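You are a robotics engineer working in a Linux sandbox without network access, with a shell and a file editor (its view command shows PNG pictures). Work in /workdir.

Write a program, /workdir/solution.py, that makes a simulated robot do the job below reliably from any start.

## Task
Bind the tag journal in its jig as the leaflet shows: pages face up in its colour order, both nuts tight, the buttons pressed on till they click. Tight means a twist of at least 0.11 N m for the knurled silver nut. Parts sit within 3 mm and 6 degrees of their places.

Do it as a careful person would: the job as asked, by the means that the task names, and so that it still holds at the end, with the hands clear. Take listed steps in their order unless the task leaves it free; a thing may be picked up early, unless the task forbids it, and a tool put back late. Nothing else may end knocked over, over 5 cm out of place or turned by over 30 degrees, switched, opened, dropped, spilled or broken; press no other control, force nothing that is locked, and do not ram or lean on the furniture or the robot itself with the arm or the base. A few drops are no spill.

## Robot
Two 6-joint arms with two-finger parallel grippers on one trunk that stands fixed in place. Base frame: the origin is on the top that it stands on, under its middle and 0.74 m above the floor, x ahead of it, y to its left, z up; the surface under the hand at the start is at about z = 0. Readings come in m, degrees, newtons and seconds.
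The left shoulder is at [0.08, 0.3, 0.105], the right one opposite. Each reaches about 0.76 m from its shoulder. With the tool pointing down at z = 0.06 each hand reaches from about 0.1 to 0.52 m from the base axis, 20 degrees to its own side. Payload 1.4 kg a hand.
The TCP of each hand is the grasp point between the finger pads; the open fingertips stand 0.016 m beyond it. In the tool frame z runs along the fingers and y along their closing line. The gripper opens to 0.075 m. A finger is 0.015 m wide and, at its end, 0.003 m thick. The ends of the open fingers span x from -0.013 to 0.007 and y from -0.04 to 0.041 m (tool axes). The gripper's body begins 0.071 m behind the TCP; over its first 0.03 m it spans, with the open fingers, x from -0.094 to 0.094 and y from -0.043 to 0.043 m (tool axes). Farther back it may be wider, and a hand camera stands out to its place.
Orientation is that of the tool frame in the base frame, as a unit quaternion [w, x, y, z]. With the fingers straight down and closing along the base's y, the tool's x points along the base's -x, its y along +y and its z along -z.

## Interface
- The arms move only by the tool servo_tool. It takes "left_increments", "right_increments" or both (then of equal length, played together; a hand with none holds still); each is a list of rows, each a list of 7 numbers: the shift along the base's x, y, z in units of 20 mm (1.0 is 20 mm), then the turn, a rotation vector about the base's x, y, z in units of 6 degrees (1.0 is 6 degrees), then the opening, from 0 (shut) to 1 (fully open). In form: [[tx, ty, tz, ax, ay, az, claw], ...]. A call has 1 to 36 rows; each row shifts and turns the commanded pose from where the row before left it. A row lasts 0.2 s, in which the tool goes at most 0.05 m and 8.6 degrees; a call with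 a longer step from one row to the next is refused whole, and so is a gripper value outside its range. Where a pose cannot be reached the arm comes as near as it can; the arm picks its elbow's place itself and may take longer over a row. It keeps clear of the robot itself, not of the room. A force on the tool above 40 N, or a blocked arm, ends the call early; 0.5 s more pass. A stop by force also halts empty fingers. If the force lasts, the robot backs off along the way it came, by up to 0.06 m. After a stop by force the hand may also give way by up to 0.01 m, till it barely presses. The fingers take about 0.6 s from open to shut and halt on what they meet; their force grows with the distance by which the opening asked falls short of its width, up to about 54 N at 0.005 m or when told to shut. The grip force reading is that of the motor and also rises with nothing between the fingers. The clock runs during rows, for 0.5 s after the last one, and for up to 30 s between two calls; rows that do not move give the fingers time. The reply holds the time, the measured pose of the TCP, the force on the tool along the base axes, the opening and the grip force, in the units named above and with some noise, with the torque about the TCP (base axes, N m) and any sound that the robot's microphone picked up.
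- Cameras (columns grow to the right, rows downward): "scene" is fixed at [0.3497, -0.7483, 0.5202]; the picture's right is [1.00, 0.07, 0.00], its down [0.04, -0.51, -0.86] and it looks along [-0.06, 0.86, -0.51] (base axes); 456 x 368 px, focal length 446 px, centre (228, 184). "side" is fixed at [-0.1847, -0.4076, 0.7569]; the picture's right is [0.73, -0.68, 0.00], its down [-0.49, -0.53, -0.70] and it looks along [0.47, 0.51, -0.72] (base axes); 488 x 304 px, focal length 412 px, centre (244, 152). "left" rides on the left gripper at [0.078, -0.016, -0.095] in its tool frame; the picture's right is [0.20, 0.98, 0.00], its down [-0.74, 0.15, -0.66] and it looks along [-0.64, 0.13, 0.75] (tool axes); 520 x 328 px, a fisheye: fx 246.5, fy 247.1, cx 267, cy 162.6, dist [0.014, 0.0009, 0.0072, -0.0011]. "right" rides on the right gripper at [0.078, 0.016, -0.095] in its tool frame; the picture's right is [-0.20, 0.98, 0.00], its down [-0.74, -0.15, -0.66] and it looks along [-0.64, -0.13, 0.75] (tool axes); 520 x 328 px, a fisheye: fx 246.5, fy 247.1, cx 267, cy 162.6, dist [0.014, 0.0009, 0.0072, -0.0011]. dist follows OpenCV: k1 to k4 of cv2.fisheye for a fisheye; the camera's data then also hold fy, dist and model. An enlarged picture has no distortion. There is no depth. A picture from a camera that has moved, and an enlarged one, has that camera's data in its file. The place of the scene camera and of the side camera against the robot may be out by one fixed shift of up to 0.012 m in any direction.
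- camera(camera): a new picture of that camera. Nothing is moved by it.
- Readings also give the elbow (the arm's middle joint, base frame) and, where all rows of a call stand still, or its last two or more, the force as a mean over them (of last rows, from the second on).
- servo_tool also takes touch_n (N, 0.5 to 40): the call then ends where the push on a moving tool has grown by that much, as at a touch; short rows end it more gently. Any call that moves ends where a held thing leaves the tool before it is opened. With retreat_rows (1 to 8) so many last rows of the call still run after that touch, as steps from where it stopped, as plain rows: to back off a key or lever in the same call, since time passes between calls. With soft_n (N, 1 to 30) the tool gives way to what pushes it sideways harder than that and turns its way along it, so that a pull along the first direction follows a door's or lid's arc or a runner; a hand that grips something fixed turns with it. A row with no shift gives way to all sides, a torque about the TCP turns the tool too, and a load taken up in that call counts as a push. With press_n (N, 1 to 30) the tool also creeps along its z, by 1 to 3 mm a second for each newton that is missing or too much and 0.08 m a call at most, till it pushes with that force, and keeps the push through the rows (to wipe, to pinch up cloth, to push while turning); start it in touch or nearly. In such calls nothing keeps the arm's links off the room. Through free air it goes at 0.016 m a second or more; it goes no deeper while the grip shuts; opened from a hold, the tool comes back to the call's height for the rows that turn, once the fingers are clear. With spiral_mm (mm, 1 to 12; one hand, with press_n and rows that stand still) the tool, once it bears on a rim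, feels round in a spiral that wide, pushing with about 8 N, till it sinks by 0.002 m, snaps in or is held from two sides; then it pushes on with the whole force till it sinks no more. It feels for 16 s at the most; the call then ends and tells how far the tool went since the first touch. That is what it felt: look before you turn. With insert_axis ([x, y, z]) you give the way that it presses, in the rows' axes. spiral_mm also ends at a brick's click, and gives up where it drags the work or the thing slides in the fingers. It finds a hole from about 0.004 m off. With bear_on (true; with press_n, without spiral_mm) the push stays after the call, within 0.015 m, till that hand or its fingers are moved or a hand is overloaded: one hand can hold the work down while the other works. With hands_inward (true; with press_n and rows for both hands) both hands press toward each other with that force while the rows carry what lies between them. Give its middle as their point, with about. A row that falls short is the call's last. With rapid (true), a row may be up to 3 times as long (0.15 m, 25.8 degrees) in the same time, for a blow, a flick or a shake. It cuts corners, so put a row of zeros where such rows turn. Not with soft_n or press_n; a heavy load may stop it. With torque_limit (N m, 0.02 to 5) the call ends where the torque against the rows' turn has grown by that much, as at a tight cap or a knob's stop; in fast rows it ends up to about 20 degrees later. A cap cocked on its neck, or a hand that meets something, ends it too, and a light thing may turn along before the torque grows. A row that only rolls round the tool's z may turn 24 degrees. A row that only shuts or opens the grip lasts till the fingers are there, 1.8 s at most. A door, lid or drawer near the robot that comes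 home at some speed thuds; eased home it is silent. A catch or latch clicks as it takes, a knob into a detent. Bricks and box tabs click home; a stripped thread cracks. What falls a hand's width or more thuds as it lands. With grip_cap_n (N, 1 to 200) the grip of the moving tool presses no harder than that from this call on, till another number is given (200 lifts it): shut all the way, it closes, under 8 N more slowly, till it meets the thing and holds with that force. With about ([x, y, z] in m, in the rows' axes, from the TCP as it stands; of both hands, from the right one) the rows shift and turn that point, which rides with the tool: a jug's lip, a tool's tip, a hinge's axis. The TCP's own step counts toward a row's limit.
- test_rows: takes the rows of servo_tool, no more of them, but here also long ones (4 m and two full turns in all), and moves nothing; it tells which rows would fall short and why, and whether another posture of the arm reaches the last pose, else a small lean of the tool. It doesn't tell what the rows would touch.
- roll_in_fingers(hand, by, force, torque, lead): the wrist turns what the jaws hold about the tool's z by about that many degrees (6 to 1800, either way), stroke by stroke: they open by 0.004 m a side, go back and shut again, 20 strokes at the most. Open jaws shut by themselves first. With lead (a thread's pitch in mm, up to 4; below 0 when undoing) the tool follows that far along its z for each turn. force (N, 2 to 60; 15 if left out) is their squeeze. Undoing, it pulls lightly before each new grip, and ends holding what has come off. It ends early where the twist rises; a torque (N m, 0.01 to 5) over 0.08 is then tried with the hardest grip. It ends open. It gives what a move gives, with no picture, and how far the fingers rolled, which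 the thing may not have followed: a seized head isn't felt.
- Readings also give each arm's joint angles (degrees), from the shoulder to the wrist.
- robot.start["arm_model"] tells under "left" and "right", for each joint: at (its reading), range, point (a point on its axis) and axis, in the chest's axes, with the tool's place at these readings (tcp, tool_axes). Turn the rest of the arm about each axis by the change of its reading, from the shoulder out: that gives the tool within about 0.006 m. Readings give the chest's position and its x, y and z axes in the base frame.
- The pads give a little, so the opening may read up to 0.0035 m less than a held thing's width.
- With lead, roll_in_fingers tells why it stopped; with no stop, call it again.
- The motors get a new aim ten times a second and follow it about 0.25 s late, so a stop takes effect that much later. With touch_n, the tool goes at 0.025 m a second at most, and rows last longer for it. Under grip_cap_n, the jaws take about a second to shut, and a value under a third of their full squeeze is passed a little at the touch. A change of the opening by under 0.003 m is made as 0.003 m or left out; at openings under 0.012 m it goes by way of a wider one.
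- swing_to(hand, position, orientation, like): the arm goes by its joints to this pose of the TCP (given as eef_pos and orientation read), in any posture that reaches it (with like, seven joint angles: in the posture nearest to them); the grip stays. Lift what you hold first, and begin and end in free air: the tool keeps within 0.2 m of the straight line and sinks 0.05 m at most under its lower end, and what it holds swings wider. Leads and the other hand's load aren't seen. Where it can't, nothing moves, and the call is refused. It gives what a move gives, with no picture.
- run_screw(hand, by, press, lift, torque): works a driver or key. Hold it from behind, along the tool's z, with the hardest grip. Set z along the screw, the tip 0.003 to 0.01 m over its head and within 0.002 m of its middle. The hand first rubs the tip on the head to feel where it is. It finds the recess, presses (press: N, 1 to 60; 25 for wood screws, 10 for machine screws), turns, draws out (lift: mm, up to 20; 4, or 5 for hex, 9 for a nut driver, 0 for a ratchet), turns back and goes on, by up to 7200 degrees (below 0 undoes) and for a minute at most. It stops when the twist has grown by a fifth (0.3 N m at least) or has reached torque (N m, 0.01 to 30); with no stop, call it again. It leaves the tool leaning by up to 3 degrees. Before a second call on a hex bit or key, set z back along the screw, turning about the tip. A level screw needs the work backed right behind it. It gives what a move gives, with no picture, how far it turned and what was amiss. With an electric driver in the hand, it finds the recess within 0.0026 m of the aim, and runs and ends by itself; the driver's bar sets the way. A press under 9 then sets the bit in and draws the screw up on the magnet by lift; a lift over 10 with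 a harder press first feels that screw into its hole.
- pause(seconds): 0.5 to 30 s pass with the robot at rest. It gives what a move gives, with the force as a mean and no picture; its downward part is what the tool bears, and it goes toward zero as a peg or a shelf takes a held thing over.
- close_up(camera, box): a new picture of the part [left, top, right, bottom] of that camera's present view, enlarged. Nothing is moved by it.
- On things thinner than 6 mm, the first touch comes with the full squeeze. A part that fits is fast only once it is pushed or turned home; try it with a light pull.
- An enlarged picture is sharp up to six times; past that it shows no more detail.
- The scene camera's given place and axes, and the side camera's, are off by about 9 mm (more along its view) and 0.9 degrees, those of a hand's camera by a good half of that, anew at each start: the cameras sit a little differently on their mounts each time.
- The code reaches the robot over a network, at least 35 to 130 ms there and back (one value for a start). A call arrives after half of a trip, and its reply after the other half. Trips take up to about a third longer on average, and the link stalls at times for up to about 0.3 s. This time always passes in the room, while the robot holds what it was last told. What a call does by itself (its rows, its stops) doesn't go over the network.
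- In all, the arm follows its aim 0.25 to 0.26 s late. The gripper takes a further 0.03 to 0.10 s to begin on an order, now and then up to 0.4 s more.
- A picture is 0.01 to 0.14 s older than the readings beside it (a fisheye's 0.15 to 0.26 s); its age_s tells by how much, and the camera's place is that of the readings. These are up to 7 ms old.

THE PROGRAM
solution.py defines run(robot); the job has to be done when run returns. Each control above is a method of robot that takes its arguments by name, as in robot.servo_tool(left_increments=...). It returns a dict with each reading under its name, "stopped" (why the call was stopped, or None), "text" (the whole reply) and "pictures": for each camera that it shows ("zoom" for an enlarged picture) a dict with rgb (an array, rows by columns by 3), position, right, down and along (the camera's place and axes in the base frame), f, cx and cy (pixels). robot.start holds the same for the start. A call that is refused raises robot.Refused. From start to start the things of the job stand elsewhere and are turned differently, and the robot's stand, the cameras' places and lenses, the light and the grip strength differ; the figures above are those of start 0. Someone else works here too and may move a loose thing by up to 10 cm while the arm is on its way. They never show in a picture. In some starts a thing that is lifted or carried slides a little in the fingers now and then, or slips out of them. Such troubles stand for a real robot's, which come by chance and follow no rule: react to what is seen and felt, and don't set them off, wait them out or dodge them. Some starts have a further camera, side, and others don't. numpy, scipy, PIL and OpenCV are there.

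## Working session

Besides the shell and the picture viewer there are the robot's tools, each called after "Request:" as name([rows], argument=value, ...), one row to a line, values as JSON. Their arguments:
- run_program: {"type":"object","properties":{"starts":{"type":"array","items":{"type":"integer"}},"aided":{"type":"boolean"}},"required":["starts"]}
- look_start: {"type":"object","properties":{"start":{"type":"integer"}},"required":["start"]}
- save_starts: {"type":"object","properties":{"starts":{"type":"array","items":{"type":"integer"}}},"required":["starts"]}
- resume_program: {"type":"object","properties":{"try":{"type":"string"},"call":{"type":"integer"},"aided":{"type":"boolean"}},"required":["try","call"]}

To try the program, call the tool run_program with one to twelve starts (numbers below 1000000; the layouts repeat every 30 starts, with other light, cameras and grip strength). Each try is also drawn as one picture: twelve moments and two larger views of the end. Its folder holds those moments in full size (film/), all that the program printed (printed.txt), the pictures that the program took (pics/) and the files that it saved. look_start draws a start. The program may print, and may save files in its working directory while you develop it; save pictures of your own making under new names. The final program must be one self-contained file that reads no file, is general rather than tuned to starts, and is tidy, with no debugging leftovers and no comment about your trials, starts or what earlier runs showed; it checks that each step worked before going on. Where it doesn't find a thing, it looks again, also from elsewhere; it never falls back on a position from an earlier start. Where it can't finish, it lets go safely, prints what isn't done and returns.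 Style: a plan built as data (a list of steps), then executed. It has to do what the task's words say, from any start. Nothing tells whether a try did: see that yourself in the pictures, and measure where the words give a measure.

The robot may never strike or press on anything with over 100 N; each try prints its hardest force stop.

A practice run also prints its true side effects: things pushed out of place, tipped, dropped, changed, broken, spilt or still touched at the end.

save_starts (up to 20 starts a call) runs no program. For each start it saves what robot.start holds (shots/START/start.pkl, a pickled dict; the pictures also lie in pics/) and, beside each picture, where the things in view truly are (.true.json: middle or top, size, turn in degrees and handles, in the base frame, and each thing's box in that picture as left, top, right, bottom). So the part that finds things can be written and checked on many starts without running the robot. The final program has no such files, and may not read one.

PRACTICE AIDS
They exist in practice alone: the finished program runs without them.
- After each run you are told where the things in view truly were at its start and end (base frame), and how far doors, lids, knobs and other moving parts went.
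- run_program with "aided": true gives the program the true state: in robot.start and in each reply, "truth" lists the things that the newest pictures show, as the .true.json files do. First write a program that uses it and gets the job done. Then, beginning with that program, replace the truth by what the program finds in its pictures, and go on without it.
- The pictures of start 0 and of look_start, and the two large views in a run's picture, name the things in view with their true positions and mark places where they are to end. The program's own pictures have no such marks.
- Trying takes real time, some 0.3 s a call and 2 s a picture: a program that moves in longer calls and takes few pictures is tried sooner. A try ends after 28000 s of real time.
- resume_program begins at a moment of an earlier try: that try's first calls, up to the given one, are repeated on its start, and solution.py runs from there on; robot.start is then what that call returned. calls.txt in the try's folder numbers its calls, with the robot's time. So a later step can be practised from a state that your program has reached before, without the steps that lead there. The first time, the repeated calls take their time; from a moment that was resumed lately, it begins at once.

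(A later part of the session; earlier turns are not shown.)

```bash
cd /workdir && cat src/a_core.py src/b_shapes.py src/c_vision.py
```

```text
import itertools
from collections import namedtuple
from contextlib import suppress
from functools import cached_property, lru_cache

import cv2
import numpy as np
from scipy import fft, ndimage
from scipy.linalg import block_diag
from scipy.spatial import ConvexHull
from scipy.spatial.transform import Rotation

MM = 0.001
DEG = np.pi / 180
EX, EY, EZ = np.eye(3)


class Trouble(Exception):
    """A step did not work out."""


# ---------------------------------------------------------------- poses (4 x 4 matrices)

def unit(v):
    return v / np.linalg.norm(v, axis=-1, keepdims=True)


def turn(vector):
    return cv2.Rodrigues(np.asarray(vector, float))[0]


def turn_vector(rotation):
    return Rotation.from_matrix(rotation).as_rotvec()


def pose(position=(0, 0, 0), rotation=np.eye(3)):
    T = np.eye(4)
    T[:3, :3], T[:3, 3] = rotation, position
    return T


def flat_pose(x, y, z, yaw):
    return pose((x, y, z), turn(EZ * yaw))


def inverse(T):
    return pose(-T[:3, :3].T @ T[:3, 3], T[:3, :3].T)


def apply(T, points):
    return np.asarray(points) @ T[:3, :3].T + T[:3, 3]


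def shifted(T, shift):
    return pose(T[:3, 3] + shift, T[:3, :3])


def raised(T, height):
    return shifted(T, EZ * height)


def swung(point, vector):
    """The move that turns by a rotation vector about a point."""
    rotation = turn(vector)
    return pose(point - rotation @ point, rotation)


def nudged(T, step):
    """T, shifted by step[:3] and turned about its own origin by step[3:] (outer axes)."""
    return pose(T[:3, 3] + step[:3], turn(step[3:]) @ T[:3, :3])


def between(A, B):
    """The step with which nudged() takes A to B."""
    return np.r_[B[:3, 3] - A[:3, 3], turn_vector(B[:3, :3] @ A[:3, :3].T)]


def within(A, B, shift, angle):
    step = between(A, B)
    return np.linalg.norm(step[:3]) < shift and np.linalg.norm(step[3:]) < angle


def righting(axis):
    """The least turn, as a vector, that makes the axis vertical."""
    across = np.cross(axis * np.sign(axis[2]), EZ)
    return across / np.sinc(np.arcsin(min(np.linalg.norm(across), 1)) / np.pi)


def hand_down(heading, lean=0.0):
    """Tool axes with the fingers down, the camera's side towards heading, the wrist leant that way."""
    return turn(EZ * heading) @ turn(EY * lean) @ np.diag([1.0, -1.0, -1.0])


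# ---------------------------------------------------------------- pictures

class Picture:
    """One picture with its lens. Points are given in the camera's own frame."""

    def __init__(self, data):
        self.rgb = np.asarray(data["rgb"])
        self.size = np.array(self.rgb.shape[1::-1])
        self.focal = np.array([data["f"], data.get("fy", data["f"])], float)
        self.centre = np.array([data["cx"], data["cy"]], float) - 0.5
        self.dist = np.asarray(data["dist"], float) if data.get("model") == "fisheye" else None
        axes = np.column_stack([data["right"], data["down"], data["along"]])
        self.read = pose(data["position"], Rotation.from_matrix(axes).as_matrix())

    @cached_property
    def toned(self):
        return toned(self.rgb)

    @cached_property
    def field(self):
        return edge_field(self.toned)

    def _bent(self, angle):
        return angle * np.polyval(np.r_[self.dist[::-1], 1.0], angle ** 2)

    def project(self, points):
        xy, z = points[..., :2], points[..., 2:]
        if self.dist is None:
            return xy / np.maximum(z, 1e-4) * self.focal + self.centre
        radius = np.maximum(np.linalg.norm(xy, axis=-1, keepdims=True), 1e-9)
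        return xy / radius * self._bent(np.minimum(np.arctan2(radius, z), 1.9)) * self.focal + self.centre

    def rays(self, pixels):
        xy = (np.asarray(pixels, float) - self.centre) / self.focal
        if self.dist is None:
            return unit(np.concatenate([xy, np.ones_like(xy[..., :1])], -1))
        bent = np.maximum(np.linalg.norm(xy, axis=-1, keepdims=True), 1e-9)
        table = np.linspace(0, 1.9, 400)
        angle = np.interp(bent, self._bent(table), table)
        return np.concatenate([xy / bent * np.sin(angle), np.cos(angle)], -1)

    def shows(self, pixels, margin=2):
        inside = np.all((pixels >= margin) & (pixels <= self.size - 1 - margin), axis=-1)
        if self.dist is not None:
            inside &= np.linalg.norm((pixels - self.centre) / self.focal, axis=-1) < 1.05
        return inside


# ---------------------------------------------------------------- one arm's links

class Chain:
    """Forward and inverse kinematics, from the robot's own arm model."""

    def __init__(self, model, chest):
        self.used = [i for i, axis in enumerate(model["axis"]) if np.any(axis)]
        self.at = np.array(model["at"])[self.used] * DEG
        self.limits = np.array(model["range"])[self.used] * DEG
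        self.points = np.array(model["point"])[self.used] + chest
        self.axes = unit(np.array(model["axis"], float)[self.used])
        axes = Rotation.from_matrix(np.array(model["tool_axes"]).T).as_matrix()
        self.tool = pose(np.array(model["tcp"]) + chest, axes)
        self.limits[2, 0] = self.joints_for(shifted(self.tool, EX))[2] + 8 * DEG

    def forward(self, joints):
        """The tool's pose, its step (as in nudged) for each joint's turn, and the joints' loads."""
        T, axes, points = np.eye(4), np.zeros((6, 3)), np.zeros((6, 3))
        for i, (angle, axis, point) in enumerate(zip(joints - self.at, self.axes, self.points)):
            axes[i], points[i] = T[:3, :3] @ axis, apply(T, point)
            T = T @ swung(point, axis * angle)
        T = T @ self.tool
        weights = ((2, points[2], 12), (3, points[3], 9), (6, (points[5] + T[:3, 3]) / 2, 9))
        loads = sum((np.cross(place - points, -EZ * newtons) * axes).sum(1) * (np.arange(6) < link)
                    for link, place, newtons in weights)
        return T, np.hstack([np.cross(axes, T[:3, 3] - points), axes]).T, loads

    def joints_for(self, T):
        """Joint angles, elbow up, that bring the tool to T; beyond its length the arm is straight."""
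        base, shoulder, elbow, wrist, knuckle, spindle = self.points
        hub = spindle + self.axes[5] * ((knuckle - spindle) @ self.axes[5])
        move = T @ inverse(self.tool)
        side = self.axes[1]
        ahead = np.cross(side, EZ)

        def angle(axis, a, b):
            return np.arctan2(axis @ np.cross(a, b), a @ b - (a @ axis) * (b @ axis))

        q0 = angle(self.axes[0], ahead, apply(move, hub) - base)
        back = turn(-self.axes[0] * q0)
        goal, rotation = base + back @ (apply(move, hub) - base), back @ move[:3, :3]
        spin = rotation @ self.axes[5]
        pitch = angle(side, self.axes[5], spin)
        pitched = turn(side * pitch)
        q4 = angle(self.axes[4], self.axes[5], pitched.T @ spin)
        q5 = angle(self.axes[5], side, turn(-self.axes[4] * q4) @ pitched.T @ rotation @ side)
        span = goal - pitched @ (hub - wrist) - shoulder
        upper, fore = elbow - shoulder, wrist - elbow
        a, b = np.linalg.norm(upper), np.linalg.norm(fore)
        cosine = (span @ span - a * a - b * b) / (2 * a * b)
        q2 = np.arccos(np.clip(cosine, -1, 1)) - angle(side, upper, fore)
        q1 = angle(side, upper + turn(side * q2) @ fore, span)
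        return self.at + np.array([q0, q1, q2, pitch - q1 - q2, q4, q5])

    def slack(self, T):
        """How far the joint nearest to its end is from it at the pose T (below 0: out of reach)."""
        joints = self.joints_for(T)
        return min((joints - self.limits[:, 0]).min(), (self.limits[:, 1] - joints).min())


# ---------------------------------------------------------------- shapes of the kit's parts

def box_outline(back, front, half_width):
    return [(front, -half_width), (front, half_width), (back, half_width), (back, -half_width)]


def block(xs, ys, zs):
    return list(itertools.product(xs, ys, zs))


def ring(x, y, radius, count=24):
    angles = np.arange(count) * 2 * np.pi / count
    return np.c_[x + radius * np.cos(angles), y + radius * np.sin(angles)]


def line_edges(a, b, drop=0.0, sure=True, spacing=2.5):
    """Edge samples from a to b (mm). A row: point, direction, height of the wall below, surely seen."""
    a, b = np.array(a, float), np.array(b, float)
    length = np.linalg.norm(b - a)
    end = min(1.5 / length, 0.25)
    parts = np.linspace(end, 1 - end, max(3, int(length / spacing)))
    return np.array([[*(a + (b - a) * t) * MM, *unit(b - a), drop * MM, sure] for t in parts])


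def ring_edges(x, y, z, radius, drop=0.0, sure=True, sense=1):
    return np.array([[u * MM, v * MM, z * MM, sense * (y - v) / radius, sense * (u - x) / radius, 0, drop * MM, sure]
                     for u, v in ring(x, y, radius, int(10 + 3 * radius))])


class Shape:
    """Convex solids and the edges that they show. Built in mm, used in m.

    Symmetry is the number of turns about z that look alike (0: round). A shape with a decal, given as
    points on it, is known by that, or by its outline where the decal does not show.
    """

    def __init__(self, symmetry, decal=None):
        self.symmetry, self.decal = symmetry, decal
        self.samples = np.zeros((0, 8))
        self.corners = np.zeros((0, 3))
        self.hulls, self.rods = [], []

    def edged(self, samples):
        self.samples = np.vstack([self.samples, samples])
        return self

    def solid(self, corners):
        corners = np.array(corners, float) * MM
        self.corners = np.vstack([self.corners, corners])
        self.hulls.append(np.unique(ConvexHull(corners).equations.round(7), axis=0))
        return self

    def slab(self, outline, low, high, foot=True):
        for a, b in zip(outline, outline[1:] + outline[:1]):
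            self.edged(line_edges((*a, high), (*b, high), high - low))
            if foot:
                self.edged(line_edges((*a, low), (*b, low), low - high, sure=False, spacing=5))
        return self.solid([(x, y, z) for x, y in outline for z in (low, high)])

    def rod(self, x, y, radius, low, high, sure=True):
        self.rods.append((x, y, radius, low, high, sure))
        return self.solid([(u, v, z) for u, v in ring(x, y, radius, 16) for z in (low, high)])

    def pierced(self, thickness):
        for y in (-POST_Y, POST_Y):
            self.edged(ring_edges(0, y, thickness, HOLE_RADIUS, thickness, sense=-1))
        return self

    @property
    def middle(self):
        return (self.corners.min(0) + self.corners.max(0)) / 2

    def sidelong(self, eye):
        """Whether this is a round shape that shows the eye little but its side, and so its whole outline."""
        width, _, height = np.ptp(self.corners, axis=0)
        return self.symmetry == 0 and abs(unit(eye)[2]) < min(0.45, 0.65 * height / width)

    def edges(self, eye, glaring):
        """The samples that can be seen from the eye, with the outlines of round solids."""
        samples = [self.samples]
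        for x, y, radius, low, high, sure in self.rods:
            aside = unit(np.cross(EZ, eye / MM - (x, y, 0)) + 1e-9)[:2] * radius
            samples.append(line_edges((*((x, y) + aside), low), (*((x, y) + aside), high), 0, sure, 1.5))
            samples.append(line_edges((*((x, y) - aside), high), (*((x, y) - aside), low), 0, sure, 1.5))
        samples = np.vstack(samples)
        if self.sidelong(eye):
            samples[:, 7] = np.where(np.abs(samples[:, 5]) > 0.5, 2, 0.5)
        elif self.decal is not None and eye[2] < 0:
            samples[:, 7] = 1
        elif glaring:
            samples[:, 7] = 1 - samples[:, 7]
        return samples[~self.hides(samples[:, :3], eye, -0.15 * MM)]

    def hides(self, points, eye, margin):
        """Which points have one of the solids, grown by the margin, between them and the eye."""
        hidden = np.zeros(len(points), bool)
        for planes in self.hulls:
            outside = points @ planes[:, :3].T + planes[:, 3] - margin
            rate = (eye - points) @ planes[:, :3].T + 1e-12
            crossing = -outside / rate
            enters = np.where(rate < 0, crossing, 0).max(1)
            hidden |= np.maximum(enters, 0) < np.where(rate > 0, crossing, 1).min(1).clip(max=1)
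        return hidden

    def distance(self, points):
        """How far the points lie outside the solids, at the least."""
        return np.min([(points @ planes[:, :3].T + planes[:, 3]).max(-1) for planes in self.hulls], axis=0)


# Flat parts have their origin under the middle between the holes, with x away from the tag's tip.
POST_Y, POST_RADIUS, THREAD_FOOT, POST_HEIGHT, HOLE_RADIUS = 18, 2.5, 40, 50, 2.9
STUD_X, STUD_HEIGHT = {"teal button": -56, "cream button": -92.8}, 6
STRIP = box_outline(-8, 8, 28)


def tag_outline(margin=0.0):
    half = [(9 + margin, 28 + margin), (-104 - 0.4 * margin, 28 + margin), (-116 - margin, 16 + 0.4 * margin)]
    return half + [(x, -y) for x, y in half[::-1]]


def tag_shape(thickness):
    return Shape(1).slab(tag_outline(), 0, thickness).pierced(thickness)


def frame_shape():
    """The jig's frame, with its origin on the back cover that lies in it."""
    return Shape(1).slab(box_outline(-130, 23, 42), -3, 0)


def with_posts(shape):
    for y in (-POST_Y, POST_Y):
        shape.rod(0, y, POST_RADIUS, 1, POST_HEIGHT - 2).edged(ring_edges(0, y, POST_HEIGHT, 1.3))
    return shape


def stud_shape():
    shape = Shape(0).rod(0, 0, 2, 0, 4.8, sure=False).edged(ring_edges(0, 0, 0, 2, sure=False))
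    return shape.edged(ring_edges(0, 0, 4.8, 2)).edged(ring_edges(0, 0, STUD_HEIGHT, 1))


def nut_shape():
    shape = Shape(0).rod(0, 0, 7.95, 0.5, 10.5, sure=False)
    for face, rim in ((0, 0.5), (11, 10.5)):
        shape.edged(ring_edges(0, 0, face, 7.45)).edged(ring_edges(0, 0, rim, 7.95, sure=False))
        shape.edged(ring_edges(0, 0, face, 2.78, sense=-1))
    return shape.solid([(x, y, z) for x, y in ring(0, 0, 7.45, 16) for z in (0, 11)])


def button_shape(radius):
    face, decal = radius - 1, radius - 1.2
    shape = Shape(0, np.vstack([band(share * decal, 10) for share in (0.1, 0.35, 0.6)]))
    shape.rod(0, 0, radius, 0.5, 8.9, sure=False).edged(ring_edges(0, 0, 10, 0.24 * decal))
    for z, size in ((0.5, radius), (8.9, radius), (10, face)):
        shape.edged(ring_edges(0, 0, z, size, sure=False))
    for x, y in ring(0, 0, 0.6 * decal, 12):
        shape.edged(ring_edges(x, y, 10, 0.14 * decal)[::2])
    shape.edged(ring_edges(0, 0, 0, radius - 0.5)).edged(ring_edges(0, 0, 0, 2.4, sense=-1))
    return shape.solid([(x, y, z) for x, y in ring(0, 0, face, 16) for z in (0, 10)])


def fingers_shape(opening):
    """Both fingers in the tool frame; the samples are their outline as the hand's camera sees it."""
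    shape = Shape(1)
    for sense in (-1, 1):
        def at(x, out, z):
            return x, sense * (opening / MM / 2 + out), z
        knee = [at(7, 0.5, -11.4), at(7, 7.7, -11.4), at(-28.9, 0.9, -11.4), at(-28.9, 3, -11.4)]
        shape.solid(knee + [at(x, out, 16) for x in (7, -4.8) for out in (0, 2.8)])
< truncated lines 370-384 >
...k."""
    return np.array([(0, 0, 0, 14), (0, -30, -50, 21), (0, 30, -50, 21), (88, -15 * sense, -129, 10),
                     (-44, 0, -92, 51), (-44, 0, -130, 51), (-44, 0, -175, 51)]) * MM


def patch(xs, ys, z):
    return np.array([(x, y, z) for x in np.linspace(*xs, 9) for y in np.linspace(*ys, 9)]) * MM


def band(radius, z):
    return np.array([(x, y, z) for x, y in ring(0, 0, radius)]) * MM


class Kind:
    """A part's form. Its face is a set of points at which it shows its own colour."""

    def __init__(self, shape, height, width, face):
        self.shape, self.height, self.width, self.face = shape, height, width, face


PAGE = Kind(tag_shape(2.5).slab(box_outline(-103.5, -65.5, 21), 2.5, 5, foot=False), 2.5 * MM, 56 * MM,
            patch((-60, -8), (-24, 24), 2.5))
COVER = Kind(tag_shape(4), 4 * MM, 56 * MM, patch((-100, -8), (-24, 24), 4))
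SPACER = Kind(Shape(2).slab(STRIP, 0, 3).pierced(3), 3 * MM, 56 * MM, patch((-5, 5), (-12, 12), 3))
BAR = Kind(Shape(2).slab(STRIP, 0, 4).pierced(4), 4 * MM, 56 * MM, patch((-5, 5), (-12, 12), 4))
NUT = Kind(nut_shape(), 11 * MM, 16 * MM, band(5, 11))
SMALL_BUTTON = Kind(button_shape(9), 10 * MM, 18 * MM, band(7, 10))
LARGE_BUTTON = Kind(button_shape(15), 10 * MM, 30 * MM, band(12.3, 10))
JIG = Kind(with_posts(frame_shape()).slab(tag_outline(0.3), -0.1, 0, foot=False), 0.0, 84 * MM,
           patch((-100, -8), (-24, 24), 0))
REVERSIBLE = (SPACER, BAR, NUT)
FRAME, POSTS, STUD = frame_shape(), with_posts(Shape(1)), stud_shape()

# What the hands keep clear of: the kit's board and leaflet in the jig's frame, a flat part's stands
# in that part's frame, the table in the base frame.
TABLE_TOP, BOARD_TOP, JIG_TOP, STAND_TOP = 0.0, 9 * MM, 13 * MM, 17 * MM
BOARD = Shape(1).solid(block((-449, 341), (-165, 165), (-40, -4)))
LEAFLET = Shape(1).solid(block((-290, 240), (-180, -385), [-13]) + block((-290, 240), [-385], [268]))
TAG_STANDS = Shape(1).solid(block((-25, -17), (-18, 18), (-30, 0))).solid(block((-94, -86), (-18, 18), (-30, 0)))
STRIP_STAND = Shape(2).solid(block((-4, 4), (-13, 13), (-30, 0)))
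TABLE = Shape(1).solid(block((-999, 999), (-999, 999), (-300, 0)))

# looks: ranges of hue (degrees), saturation and brightness, any of which is taken for the part's colour
Part = namedtuple("Part", "kind count looks")
ANY_HUE, ANY = (0, 360), (0, 1)
PARTS = {
    "jig": Part(JIG, 1, [(ANY_HUE, (0, 0.5), (0, 0.55))]),
    "black page": Part(PAGE, 1, [(ANY_HUE, (0, 0.42), (0, 0.45))]),
    "pink page": Part(PAGE, 1, [((290, 344), (0.2, 1), (0.4, 1)), ((275, 344), (0.12, 0.35), (0.8, 1))]),
    "cream page": Part(PAGE, 1, [((10, 60), (0, 0.36), (0.5, 1)), ((0, 250), (0, 0.16), (0.5, 1))]),
    "teal page": Part(PAGE, 1, [((160, 205), (0.5, 1), (0.2, 1))]),
    "yellow page": Part(PAGE, 1, [((40, 75), (0.45, 1), (0.35, 1))]),
    "purple page": Part(PAGE, 1, [((245, 288), (0.45, 1), (0.15, 1))]),
    "red cover": Part(COVER, 1, [((346, 375), (0.5, 1), (0.25, 1))]),
    "spacer": Part(SPACER, 6, [((15, 44), (0.24, 0.65), (0.25, 1)), ((44, 55), (0.2, 0.38), (0.7, 1))]),
    "brass bar": Part(BAR, 1, [((33, 50), (0.67, 0.92), (0.2, 1)), ((47, 68), (0.41, 0.69), (0.6, 1))]),
    "nut": Part(NUT, 2, [(ANY_HUE, (0, 0.4), (0.15, 1))]),
    "teal button": Part(SMALL_BUTTON, 1, [((150, 215), ANY, (0.2, 1)), ((165, 200), (0.55, 1), ANY),
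                                          (ANY_HUE, (0, 0.15), (0.6, 1))]),
    "cream button": Part(LARGE_BUTTON, 1, [(ANY_HUE, (0, 0.4), (0.5, 1))]),
}


def looks_like(name, rgb):
    if rgb is None:
        return False
    hue, saturation, brightness = cv2.cvtColor(np.float32([[rgb]]) / 255, cv2.COLOR_RGB2HSV)[0, 0]
    return any((hue - h[0]) % 360 <= h[1] - h[0] and s[0] <= saturation <= s[1] and v[0] <= brightness <= v[1]
               for h, s, v in PARTS[name].looks)


# ---------------------------------------------------------------- fitting shapes to pictures

def sampled(image, pixels):
    """The image's values at any array of pixel positions."""
    flat = np.clip(pixels, -9, 9999).astype(np.float32).reshape(-1, pixels.shape[-2], 2)
    return cv2.remap(image, flat, None, cv2.INTER_LINEAR).reshape(pixels.shape[:-1] + image.shape[2:])


def toned(rgb):
    """A smoothed picture in which dark edges count about as much as bright ones."""
    return cv2.GaussianBlur(20 * np.sqrt(rgb.astype(np.float32) + 15), (0, 0), 0.8)


def edge_field(image, faint=5.0):
    """For each pixel the edge's strength (0 to 1) as a vector of twice its angle."""
    gx, gy = cv2.Sobel(image, -1, 1, 0, scale=1 / 8), cv2.Sobel(image, -1, 0, 1, scale=1 / 8)
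    xx, yy, xy = (gx * gx).sum(2), (gy * gy).sum(2), (gx * gy).sum(2)
    return np.dstack([xx - yy, 2 * xy]) / (xx + yy + faint ** 2)[..., None]


def doubled(normals):
    return np.stack([normals[..., 0] ** 2 - normals[..., 1] ** 2, 2 * normals[..., 0] * normals[..., 1]], -1)


def spread(shift, angle):
    """A pose's covariance from its standard deviations (one or three each)."""
    return np.diag(np.r_[np.broadcast_to(shift, 3), np.broadcast_to(angle, 3)] ** 2)


def carried(offset):
    """Turns a pose's step into the step of a frame fixed to it at that offset (outer axes)."""
    matrix = np.eye(6)
    matrix[:3, 3:] = np.cross(offset, np.eye(3))
    return matrix


def rotated(rotation):
    return np.kron(np.eye(2), rotation)


Sighting = namedtuple("Sighting", "pose information pull quality share")


class View:
    """A picture with the place of its camera and the solids that may stand in the way."""

    def __init__(self, picture, camera, blockers):
        self.picture, self.camera, self.blockers = picture, camera, blockers
        self.eye = camera[:3, 3]

    def project(self, points):
        return self.picture.project(apply(inverse(self.camera), points))

    def sees(self, points):
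        clear = self.picture.shows(self.project(points), 3)
        for shape, T in self.blockers:
            clear &= ~shape.hides(apply(inverse(T), points), apply(inverse(T), self.eye), 0.7 * MM)
        return clear

    def colour(self, points):
        points = points[self.sees(points)]
        return np.median(sampled(self.picture.rgb, self.project(points)), axis=0) if len(points) > 3 else None

    def _trace(self, samples, T):
        """Pixels and normals of the samples, and how the pixels move with a step of the pose."""
        points = apply(T, samples[:, :3])
        pixels = self.project(points)
        slope = np.stack([self.project(points + axis * 1e-5) - pixels for axis in np.eye(3)], -1) / 1e-5
        along = unit(np.einsum("nij,nj->ni", slope, samples[:, 3:6] @ T[:3, :3].T) + 1e-9)
        motion = np.concatenate([slope, np.cross((points - T[:3, 3])[:, None], slope)], -1)
        return pixels, np.c_[-along[:, 1], along[:, 0]], motion

    def _glares(self, points):
        dark, bright = np.percentile(sampled(self.picture.rgb, self.project(points)), (10, 90), axis=0)
        return dark.min() > 150 and (bright - dark).max() < 48

    def _visible(self, shape, T):
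        glaring = shape.decal is not None and self._glares(apply(T, shape.decal))
        samples = shape.edges(apply(inverse(T), self.eye), glaring)
        clear = self.sees(apply(T, samples[:, :3]))
        return samples[clear], samples[clear, 7].sum() / max(samples[:, 7].sum(), 1)

    def _search(self, samples, T, covariance):
        """The best pose on a grid along the three ways in which the doubt moves the edges most."""
        samples = samples[::1 + len(samples) // 130]
        pixels, normals, motion = self._trace(samples, T)
        root = np.linalg.cholesky(covariance + 1e-14 * np.eye(6))
        across = np.einsum("ni,nij->nj", normals, motion) @ root
        _, sizes, ways = np.linalg.svd(across / np.sqrt(len(across)), full_matrices=False)
        pitch = max(1.0, sizes[0] / 10, np.prod(sizes[:2]) ** (1 / 2) / 8, np.prod(sizes[:3]) ** (1 / 3) / 3.2)
        counts = (3 * sizes[:3] / pitch).astype(int)
        grid = np.array(list(itertools.product(*[range(-n, n + 1) for n in counts]))) * pitch / sizes[:3]
        grid = grid[np.linalg.norm(grid, axis=1) < 3.3]
        shifts = np.einsum("nij,kj->kni", motion, grid @ ways[:3] @ root.T)
        field = cv2.GaussianBlur(self.picture.field, (0, 0), pitch)
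        weights = doubled(normals) * (0.4 + 0.6 * samples[:, 7:])
        scores = (sampled(field, pixels + shifts) * weights).sum((1, 2)) * (1 - 0.015 * (grid ** 2).sum(1))
        return nudged(T, grid[scores.argmax()] @ ways[:3] @ root.T), min(8.0, max(1.5 * pitch, 1.5 * sizes[3], 2.0))

    def _nearest_edges(self, pixels, normals, reach):
        """Offset, strength (0 to 1) and sign of the likeliest edge along each normal."""
        offsets = np.arange(-int(2.5 * reach + 2), int(2.5 * reach + 2) + 0.1, 0.5)
        line = pixels[:, None] + normals[:, None] * offsets[:, None]
        along = np.c_[normals[:, 1], -normals[:, 0]][:, None]
        lanes = np.array([sampled(self.picture.toned, line + along * k) for k in (-1, 0, 1)])
        change = (lanes[:, :, 2:] - lanes[:, :, :-2]).mean(0)
        size = np.linalg.norm(change, axis=2)
        skew = np.linalg.norm(lanes[2] - lanes[0], axis=2)[:, 2:-2] / 2
        before, here, after, offsets = size[:, :-2], size[:, 1:-1], size[:, 2:], offsets[2:-2]
        faint = np.maximum(4.0, 0.3 * size.max(1, keepdims=True))
        strength = ((here >= before) & (here > after)) * here ** 2 / (here ** 2 + faint ** 2 + 6 * skew ** 2)
        best = np.arange(len(pixels)), (strength * np.exp(-0.5 * (offsets / reach) ** 2)).argmax(1)
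        fine = 0.25 * (before - after)[best] / np.minimum((before - 2 * here + after)[best], -1e-6)
        return offsets[best[1]] + np.clip(fine, -0.5, 0.5), strength[best], np.tanh(change[:, 1:-1][best].sum(1) / 30)

    def fit(self, shape, start, covariance):
        """Lays the shape's edges on the picture's, near the start pose. None if too little is in view."""
        samples, share = self._visible(shape, start)
        if samples[:, 7].sum() < 12:
            return None
        T, reach = self._search(samples, start, covariance)
        prior = np.linalg.inv(covariance + 1e-14 * np.eye(6))
        for stage in (0, 0, 1, 1, 2, 2, 3, 3, 3):
            if stage != 2:
                samples, share = self._visible(shape, T)
            if samples[:, 7].sum() < 12:
                return None
            pixels, normals, motion = self._trace(samples, T)
            scale = np.median(np.linalg.norm(motion[:, :, :3], axis=(1, 2))) * MM / np.sqrt(2)
            close = max(0.9, 0.25 * scale)
            width = close * max(reach / close, 1) ** (1 - stage / 3)
            offsets, strength, sign = self._nearest_edges(pixels, normals, width)
            slopes = np.einsum("ni,nij->nj", normals, motion)
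            facing = (np.cross(samples[:, 3:6], EZ) * (apply(inverse(T), self.eye) - samples[:, :3])).sum(1) > 0
            wall = np.abs(slopes[:, :3] @ T[:3, 2] * samples[:, 6]) * facing
            blur = np.hypot(0.7 * width, 0.6 * wall * (wall < 4))
            weights = strength * (0.3 + 0.7 * samples[:, 7]) / (1 + (offsets / blur) ** 2) ** 2 / (1.5 * blur) ** 2
            system = np.c_[slopes, sign, np.ones(len(sign))]
            normal = system.T @ (system * weights[:, None]) + np.diag([0] * 6 + [0.3 ** -2, (0.15 * close) ** -2])
            biases = np.c_[np.eye(6), -normal[:6, 6:] @ np.linalg.inv(normal[6:, 6:])]
            information, pull = biases @ normal[:, :6], biases @ system.T @ (weights * offsets)
            boost = (width / close) ** 2
            step = np.linalg.solve(boost * information + prior, boost * pull - prior @ between(start, T))
            T = nudged(T, step)
        matched = (np.abs(offsets) < 1.7 * blur) * np.minimum(strength / 0.5, 1)
        return Sighting(T, information, pull - information @ step, np.average(matched, weights=samples[:, 7]), share)

    def from_above(self, height, half=0.32):
        """The edge field of the picture as it falls on a level plane, in 2 mm cells, and their corner."""
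        corner = self.eye[:2] + 0.08 * unit(self.camera[:2, 2]) - half
        steps = (np.arange(int(2 * half / MM)) - 0.5) * MM
        points = np.dstack(np.meshgrid(corner[0] + steps, corner[1] + steps, [height]))
        field = edge_field(sampled(self.picture.toned, self.project(points)))
        coarse = points[2::4, 2::4]
        clear = self.sees(coarse.reshape(-1, 3)).reshape(coarse.shape[:2]).astype(np.float32)
        field = cv2.resize(field, None, fx=0.5, fy=0.5, interpolation=cv2.INTER_AREA)
        return field * cv2.erode(cv2.resize(clear, field.shape[:2]), np.ones((3, 3)))[..., None], corner

    def flat_candidates(self, kind, level):
        """Level poses at which the picture has edges like those of the kind's top, the best first."""
        field, corner = self.from_above(level + kind.height)
        spectrum = fft.fft2(cv2.GaussianBlur(field, (0, 0), 0.9).view(np.complex64)[..., 0])
        samples = kind.shape.samples[kind.shape.samples[:, 7] > 0]
        middle = kind.shape.middle * (1, 1, 0)
        best, yaws = np.zeros(spectrum.shape), np.zeros(spectrum.shape)
        for yaw in np.arange(0, 360 / kind.shape.symmetry, 5 * kind.shape.symmetry) * DEG:
            rotation = turn(EZ * yaw)
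            cells = np.round((samples[:, :3] - middle) @ rotation.T / (2 * MM)).astype(int)
            stencil = np.zeros(spectrum.shape, np.complex64)
            np.add.at(stencil, (cells[:, 1], cells[:, 0]), -doubled(samples[:, 3:6] @ rotation.T) @ (1, 1j))
            score = fft.ifft2(spectrum * fft.fft2(stencil).conj()).real / len(samples)
            yaws[score > best], best = yaw, np.maximum(best, score)
        return [flat_pose(*(corner + 2 * MM * np.array([column, row])), level, yaws[row, column]) @ pose(-middle)
                for row, column in peaks(best, 9, 0.14)[:12]]

    def small_candidates(self, height):
        """Places with edges in all directions within a small patch, or with a large button's rim; the best first."""
        field, corner = self.from_above(height)
        strength = np.linalg.norm(field, axis=2)
        mixed = (cv2.GaussianBlur(strength ** 2, (0, 0), 3)
                 - np.linalg.norm(cv2.GaussianBlur(field * strength[..., None], (0, 0), 3), axis=2))
        offsets = np.dstack(np.meshgrid(*[np.arange(-18, 19, 2) * MM] * 2))
        rim = np.exp(-0.5 * ((np.linalg.norm(offsets, axis=2) - LARGE_BUTTON.width / 2) / (1.2 * MM)) ** 2)
        stencil = doubled(unit(offsets + 1e-9)) * (rim / rim.sum())[..., None]
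        ringed = sum(cv2.filter2D(field[..., k], -1, stencil[..., k]) for k in (0, 1))
        return [np.r_[corner + 2 * MM * np.array([column, row]), height]
                for row, column in peaks(np.maximum(mixed, ringed - 0.3), 11, 0.26)]


def peaks(scores, apart, least):
    found = np.argwhere((scores == ndimage.maximum_filter(scores, apart)) & (scores > least))
    return sorted(map(tuple, found), key=lambda cell: -scores[cell])
```

```bash
cd /workdir && cat src/d_belief.py src/e_arm.py
```

```text
# ---------------------------------------------------------------- what is known, and how well

class Belief:
    """One Kalman filter over the errors of both arms' geometry and of all things' poses.

    Each owner has a block of the state and a method correct(step). A linear function of the
    state is given as its slopes: a list of (owner, matrix).
    """

    def __init__(self):
        self.covariance = np.zeros((0, 0))
        self.blocks = {}

    def renew(self, owner, covariance, kept=0.0):
        """Keeps only that share of the owner's error, and adds a fresh one."""
        if owner not in self.blocks:
            self.blocks[owner] = len(self.covariance) + np.arange(len(covariance))
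            self.covariance = np.pad(self.covariance, (0, len(covariance)))
        block = self.blocks[owner]
        self.covariance[:, block] *= kept
        self.covariance.T[:, block] *= kept
        self.covariance[np.ix_(block, block)] += covariance

    def recast(self, owner, slopes):
        """The owner's error is from now on this function of the state."""
        change = np.eye(len(self.covariance))
        change[self.blocks[owner]] = self._matrix(slopes)
        self.covariance = change @ self.covariance @ change.T

    def drop(self, owner):
        block = self.blocks.pop(owner)
        self.covariance = np.delete(np.delete(self.covariance, block, 0), block, 1)
        self.blocks = {other: rows - len(block) * (rows > block[0]) for other, rows in self.blocks.items()}

    def _matrix(self, slopes):
        matrix = np.zeros((len(slopes[0][1]), len(self.covariance)))
        for owner, slope in slopes:
            matrix[:, self.blocks[owner]] += slope
        return matrix

    def doubt(self, slopes):
        matrix = self._matrix(slopes)
        return matrix @ self.covariance @ matrix.T

    def surprise(self, slopes, residual, noise):
        return residual @ np.linalg.solve(self.doubt(slopes) + noise, residual)

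    def learn(self, slopes, residual, noise):
        matrix = self._matrix(slopes)
        gain = np.linalg.solve(self.doubt(slopes) + noise, matrix @ self.covariance).T
        rest = np.eye(len(gain)) - gain @ matrix
        self.covariance = rest @ self.covariance @ rest.T + gain @ noise @ gain.T
        for owner, block in self.blocks.items():
            owner.correct(gain[block] @ residual)


def through(matrix, slopes):
    return [(owner, matrix @ slope) for owner, slope in slopes]


class Geometry:
    """Where an arm's tool and camera truly are, given the pose that its motors report."""

    OFFSET, PLAY, SAG, FOOT, MOUNT = (slice(6 * i, 6 * i + 6) for i in range(5))
    PLAY_SIZE = np.array([0.05, 0.07, 0.08, 0.12, 0.12, 0.12]) * DEG

    def __init__(self, chain, belief, read, camera):
        self.chain, self.belief = chain, belief
        self.offset, self.play = np.zeros(6), np.zeros(6)
        self.sag = np.array([0, 0.04, 0.1, 0.45, 0.3, 0]) * DEG
        self.foot = pose(chain.points[0])
        self.drawn_mount = self.mount = inverse(read) @ camera
        self.read, self.joints = read, chain.joints_for(read)
        lens = rotated(self.mount[:3, :3])
        belief.renew(self, block_diag(
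            np.diag(np.array([0.7, 0.7, 1, 1.6, 1.8, 1.8]) * DEG) ** 2,
            np.diag(self.PLAY_SIZE) ** 2,
            np.diag(np.array([0, 0.1, 0.2, 0.4, 0.4, 0]) * DEG) ** 2,
            spread(4 * MM, 0.7 * DEG),
            lens @ spread(np.array([3.5, 3.5, 7]) * MM, 0.4 * DEG) @ lens.T))

    def correct(self, step):
        self.offset += step[self.OFFSET]
        self.play += step[self.PLAY]
        self.sag += step[self.SAG]
        self.foot = nudged(self.foot, step[self.FOOT])
        self.mount = nudged(self.mount, step[self.MOUNT])

    def follow(self, read):
        """Takes a new reading. The farther the joints have gone, the less is known of their play."""
        joints = self.chain.joints_for(read)
        kept = np.ones(30)
        kept[self.PLAY] = np.exp(-np.linalg.norm(joints - self.joints) / (25 * DEG))
        self.play *= kept[self.PLAY]
        self.belief.renew(self, np.diag((1 - kept ** 2) * np.tile(self.PLAY_SIZE, 5) ** 2), kept)
        self.read, self.joints = read, joints

    def _true(self, joints):
        loads = self.chain.forward(joints)[2]
        T, slopes, _ = self.chain.forward(joints + self.offset + self.play + self.sag * loads)
        T = self.foot @ shifted(T, -self.chain.points[0])
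        return T, np.hstack([slopes, slopes, slopes * loads, carried(T[:3, 3] - self.foot[:3, 3]), np.zeros((6, 6))])

    @property
    def tool(self):
        return self._true(self.joints)[0]

    @property
    def camera(self):
        return self.tool @ self.mount

    def slopes(self, place):
        """Of the pose of something that the tool carries at this place."""
        tool, matrix = self._true(self.joints)
        return [(self, carried(place - tool[:3, 3]) @ matrix)]

    def camera_slopes(self, place):
        """Of the pose of something that is fixed to the camera at this place."""
        tool, matrix = self.tool, np.zeros((6, 30))
        matrix[:, self.MOUNT] = carried(place - (tool @ self.mount)[:3, 3]) @ rotated(tool[:3, :3])
        return self.slopes(place) + [(self, matrix)]

    def reading_for(self, goal, rounds=3):
        """The pose that the motors report when the tool truly is at the goal."""
        read = goal
        for _ in range(rounds):
            read = nudged(read, between(self._true(self.chain.joints_for(read))[0], goal))
        return read


# ---------------------------------------------------------------- one arm

FULL_OPENING, HARDEST_GRIP = 75 * MM, 200
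FINGERTIPS, PAD = np.array([(-4.8, 0, 16), (7, 0, 16)]) * MM, np.array([1, 0, 13.5]) * MM
CLEAR_HEIGHT = 82 * MM                          # of the lowest point of a hand and its load, on the way
ROW_UNITS = np.array([20 * MM] * 3 + [6 * DEG] * 3)
WRIST_FRICTION = 0.06                           # N m
FAST, SLOW, CREEP = 28 * MM, 6 * MM, 1 * MM     # way per row


def line(a, b, spacing, turning=8.4 * DEG):
    """Evenly spaced poses after a, up to b."""
    step = between(a, b)
    count = int(np.ceil(max(np.linalg.norm(step[:3]) / spacing, np.linalg.norm(step[3:]) / turning, 1)))
    return [nudged(a, step * k / count) for k in range(1, count + 1)]


class Arm:
    """One arm with its gripper and camera. Goals are true poses of the tool."""

    def __init__(self, robot, side, belief):
        self.robot, self.side, self.sense = robot, side, 1 if side == "left" else -1
        self.chain = Chain(robot.start["arm_model"][side], np.array(robot.start["chest position"]))
        self.body, self.balls = body_shape(self.sense), hand_balls(self.sense)
        self.lens = Picture(robot.start["pictures"][side])
        self.reply, self.clicks = robot.start, 0
        self.claw, self.span, self.held = 1.0, 0.0, None
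        self.aim, self.drift = self._reported(), np.zeros(6)
        self.geometry = Geometry(self.chain, belief, self.aim, self.lens.read)

    # -------- sensing

    def reading(self, name):
        return self.reply[f"{self.side}_{name}"]

    def _reported(self):
        return pose(self.reading("eef_pos"), Rotation.from_quat(np.roll(self.reading("orientation"), -1)).as_matrix())

    @property
    def tool(self):
        return self.geometry.tool

    @property
    def thrust(self):
        """The upward force on the tool."""
        return self.reply.get(f"{self.side}_mean force", self.reading("force"))[2]

    @property
    def twist(self):
        """The torque against a clockwise turn of the tool."""
        return self.reading("moment")[2] - WRIST_FRICTION

    def grips(self, thing):
        """Whether the fingers have closed squarely on the thing."""
        return -4.5 * MM < self.span - thing.kind.width < 3 * MM

    @property
    def lost_hold(self):
        return self.held and self.reading("opening") < 0.55 * self.span

    def _ask(self, control, **arguments):
        try:
            reply = control(**arguments)
        except self.robot.Refused as refusal:
            raise Trouble(f"the robot refused: {refusal}") from refusal
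        self.clicks += any(sound in str(reply.get("heard")) for sound in ("snap", "click"))
        return reply

    def picture(self, box=None):
        """A new picture from the hand's camera, or of a box in its view."""
        if box:
            picture = Picture(self._ask(self.robot.close_up, camera=self.side, box=box)["pictures"]["zoom"])
        else:
            picture = Picture(self._ask(self.robot.camera, camera=self.side)["pictures"][self.side])
        self.geometry.follow(picture.read @ inverse(self.geometry.drawn_mount))
        self.drift = between(self._reported(), self.geometry.read)
        return picture

    # -------- reach

    def _room(self, read):
        """About how far the hand is from the robot's body."""
        return (self.body.distance(apply(read, self.balls[:, :3])) - self.balls[:, 3]).min()

    def _leeway(self, read):
        """How far the arm is from its joints' ends and from the robot's body; a millimetre counts as a degree."""
        return min(self.chain.slack(read), (self._room(read) / MM + 6) * DEG)

    def clears_body(self, goal):
        """Whether the robot lets the hand go to the goal and a little beyond; it is asked where that is in doubt."""
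        if self._room(goal) > 40 * MM:
            return True
        way = self._way(raised(goal, 50 * MM))
        end = self.geometry.reading_for(goal)
        round_it = [shifted(end, axis * 6 * MM) for axis in (EZ, EX, EY, -EX, -EY, -EZ)]
        rows = self._rows(way[::-1][::1 + len(way) // 8][::-1] + round_it)
        return "robot's body" not in self._ask(self.robot.test_rows, **rows)["text"]

    def slack(self, goal):
        rough = self._leeway(goal)
        return self._leeway(self.geometry.reading_for(goal, rounds=1)) if -10 * DEG < rough < 40 * DEG else rough

    def easy_heading(self, place):
        """The heading with which the hand's roll is in the middle of its range at that place."""
        x, y, _ = self.chain.points[0] - place
        return np.arctan2(y, x)

    def _eased(self, read):
        """The pose, leant as little as is needed to keep within the arm's leeway."""
        axis = unit(np.cross(EZ, read[:3, 3] - self.chain.points[0]))
        leant = (nudged(read, np.r_[0, 0, 0, axis * angle * DEG]) for angle in sorted(range(-50, 51, 2), key=abs))
        return next((T for T in leant if self._leeway(T) > 2 * DEG), read)

    def lowest(self, T):
        """The height of the lowest point of the fingers and of what they hold, with the tool at T."""
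        load = [apply(self.held.local, self.held.shape.corners)] if self.held else []
        return apply(T, np.vstack([FINGERTIPS] + load))[:, 2].min()

    def above(self, T, height):
        return raised(T, max(0.0, height - self.lowest(T)))

    # -------- moving

    def _rows(self, path):
        steps = (between(a, b) / ROW_UNITS for a, b in zip([self.aim] + path, path))
        return {f"{self.side}_increments": [step.tolist() + [self.claw] for step in steps]}

    def _servo(self, path, **options):
        """Commands these poses, one a row. Tells whether nothing ended that early."""
        for first in range(0, len(path), 36):
            part = path[first:first + 36]
            self.reply = self._ask(self.robot.servo_tool, **self._rows(part), **options)
            self.geometry.follow(nudged(self._reported(), self.drift))
            cut_short = bool(self.reply["stopped"]) or "out of reach" in self.reply["text"]
            self.aim = self.geometry.read if cut_short else part[-1]
            if self.lost_hold:
                raise Trouble(f"the {self.held.name} slipped out of the fingers")
            if cut_short:
                return False
        return True

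    def follow(self, goals, speed=SLOW, **options):
        """Goes through the goals, whatever it touches, and comes to rest."""
        path = [self.aim]
        for goal in goals:
            path += line(path[-1], self.geometry.reading_for(goal), speed)
        return self._servo(path[1:] + path[-1:] * 2, **options)

    def _allow_for_lag(self):
        """Half of what the arm stays off its command in free air is made up for in the next move."""
        self.aim = nudged(self.aim, between(self.aim, self.geometry.read) / 2)

    def glide(self, *goals, speed=SLOW):
        """Goes through the goals in free air."""
        self.follow(goals, speed)
        self._allow_for_lag()

    def push(self, over, step):
        """Goes or presses down by a short step, steering back over that pose."""
        way = 0.6 * between(self.tool, over)
        way[2] = -step
        path = line(self.aim, nudged(self.aim, way), CREEP)
        self._servo(path + path[-1:] * 2)

    def progress(self, stroke):
        """The number of the stroke's pose that is turned most nearly like the tool."""
        return int(np.argmin([np.linalg.norm(between(T, self.tool)[3:]) for T in stroke]))

    def wind(self, stroke, resistance):
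        """Turns through a stroke and yields the twists felt: in one go while it runs free, else bit by bit."""
        here, free = 0, False
        while here < len(stroke) - 1:
            if free:
                finished = self.follow(stroke[here + 1:], torque_limit=resistance)
                here, free = len(stroke) if finished else max(here, self.progress(stroke)), False
            else:
                self.follow(stroke[here + 1:here + 4])
                here, free = here + 3, self.twist < 0.7 * resistance
            yield self.twist

    def _way(self, goal):
        """The path up, across above everything, and down to the goal or the nearest lean that reaches it."""
        up, over = (self.geometry.reading_for(self.above(T, CLEAR_HEIGHT)) for T in (self.tool, goal))
        start, finish = (self.chain.joints_for(self._eased(T)) for T in (up, over))
        across = [self.above(self.chain.forward(joints)[0], min(self.lowest(up), self.lowest(over)))
                  for joints in np.linspace(start, finish, 2 + int(np.abs(finish - start).max() / (6 * DEG)))]
        end, path = self.geometry.reading_for(goal), [self.aim]
        for T in line(self.aim, up, FAST / 2) + across + [over] + line(over, end, FAST / 2) + [end] * 2:
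            path += line(path[-1], self._eased(T), FAST)
        return path[1:]

    def travel(self, goal):
        for allowed in (6, 9, 14):
            if self._servo(self._way(goal)) and within(self.aim, self.geometry.read, allowed * MM, 0.7 * allowed * DEG):
                self._allow_for_lag()
                return
            self._servo([self.aim] * 3)
            self.aim = self.geometry.read
        raise Trouble(f"the {self.side} arm did not get where it was to go")

    def open(self, width=FULL_OPENING):
        claw = float(min(width / FULL_OPENING, 1.0))
        if claw != self.claw:
            self.claw = claw
            self._servo([self.aim] * 3)

    def grip(self, force):
        self.claw = 0.0
        self._servo([self.aim] * 5, grip_cap_n=force)
        self.span = self.reading("opening")
```

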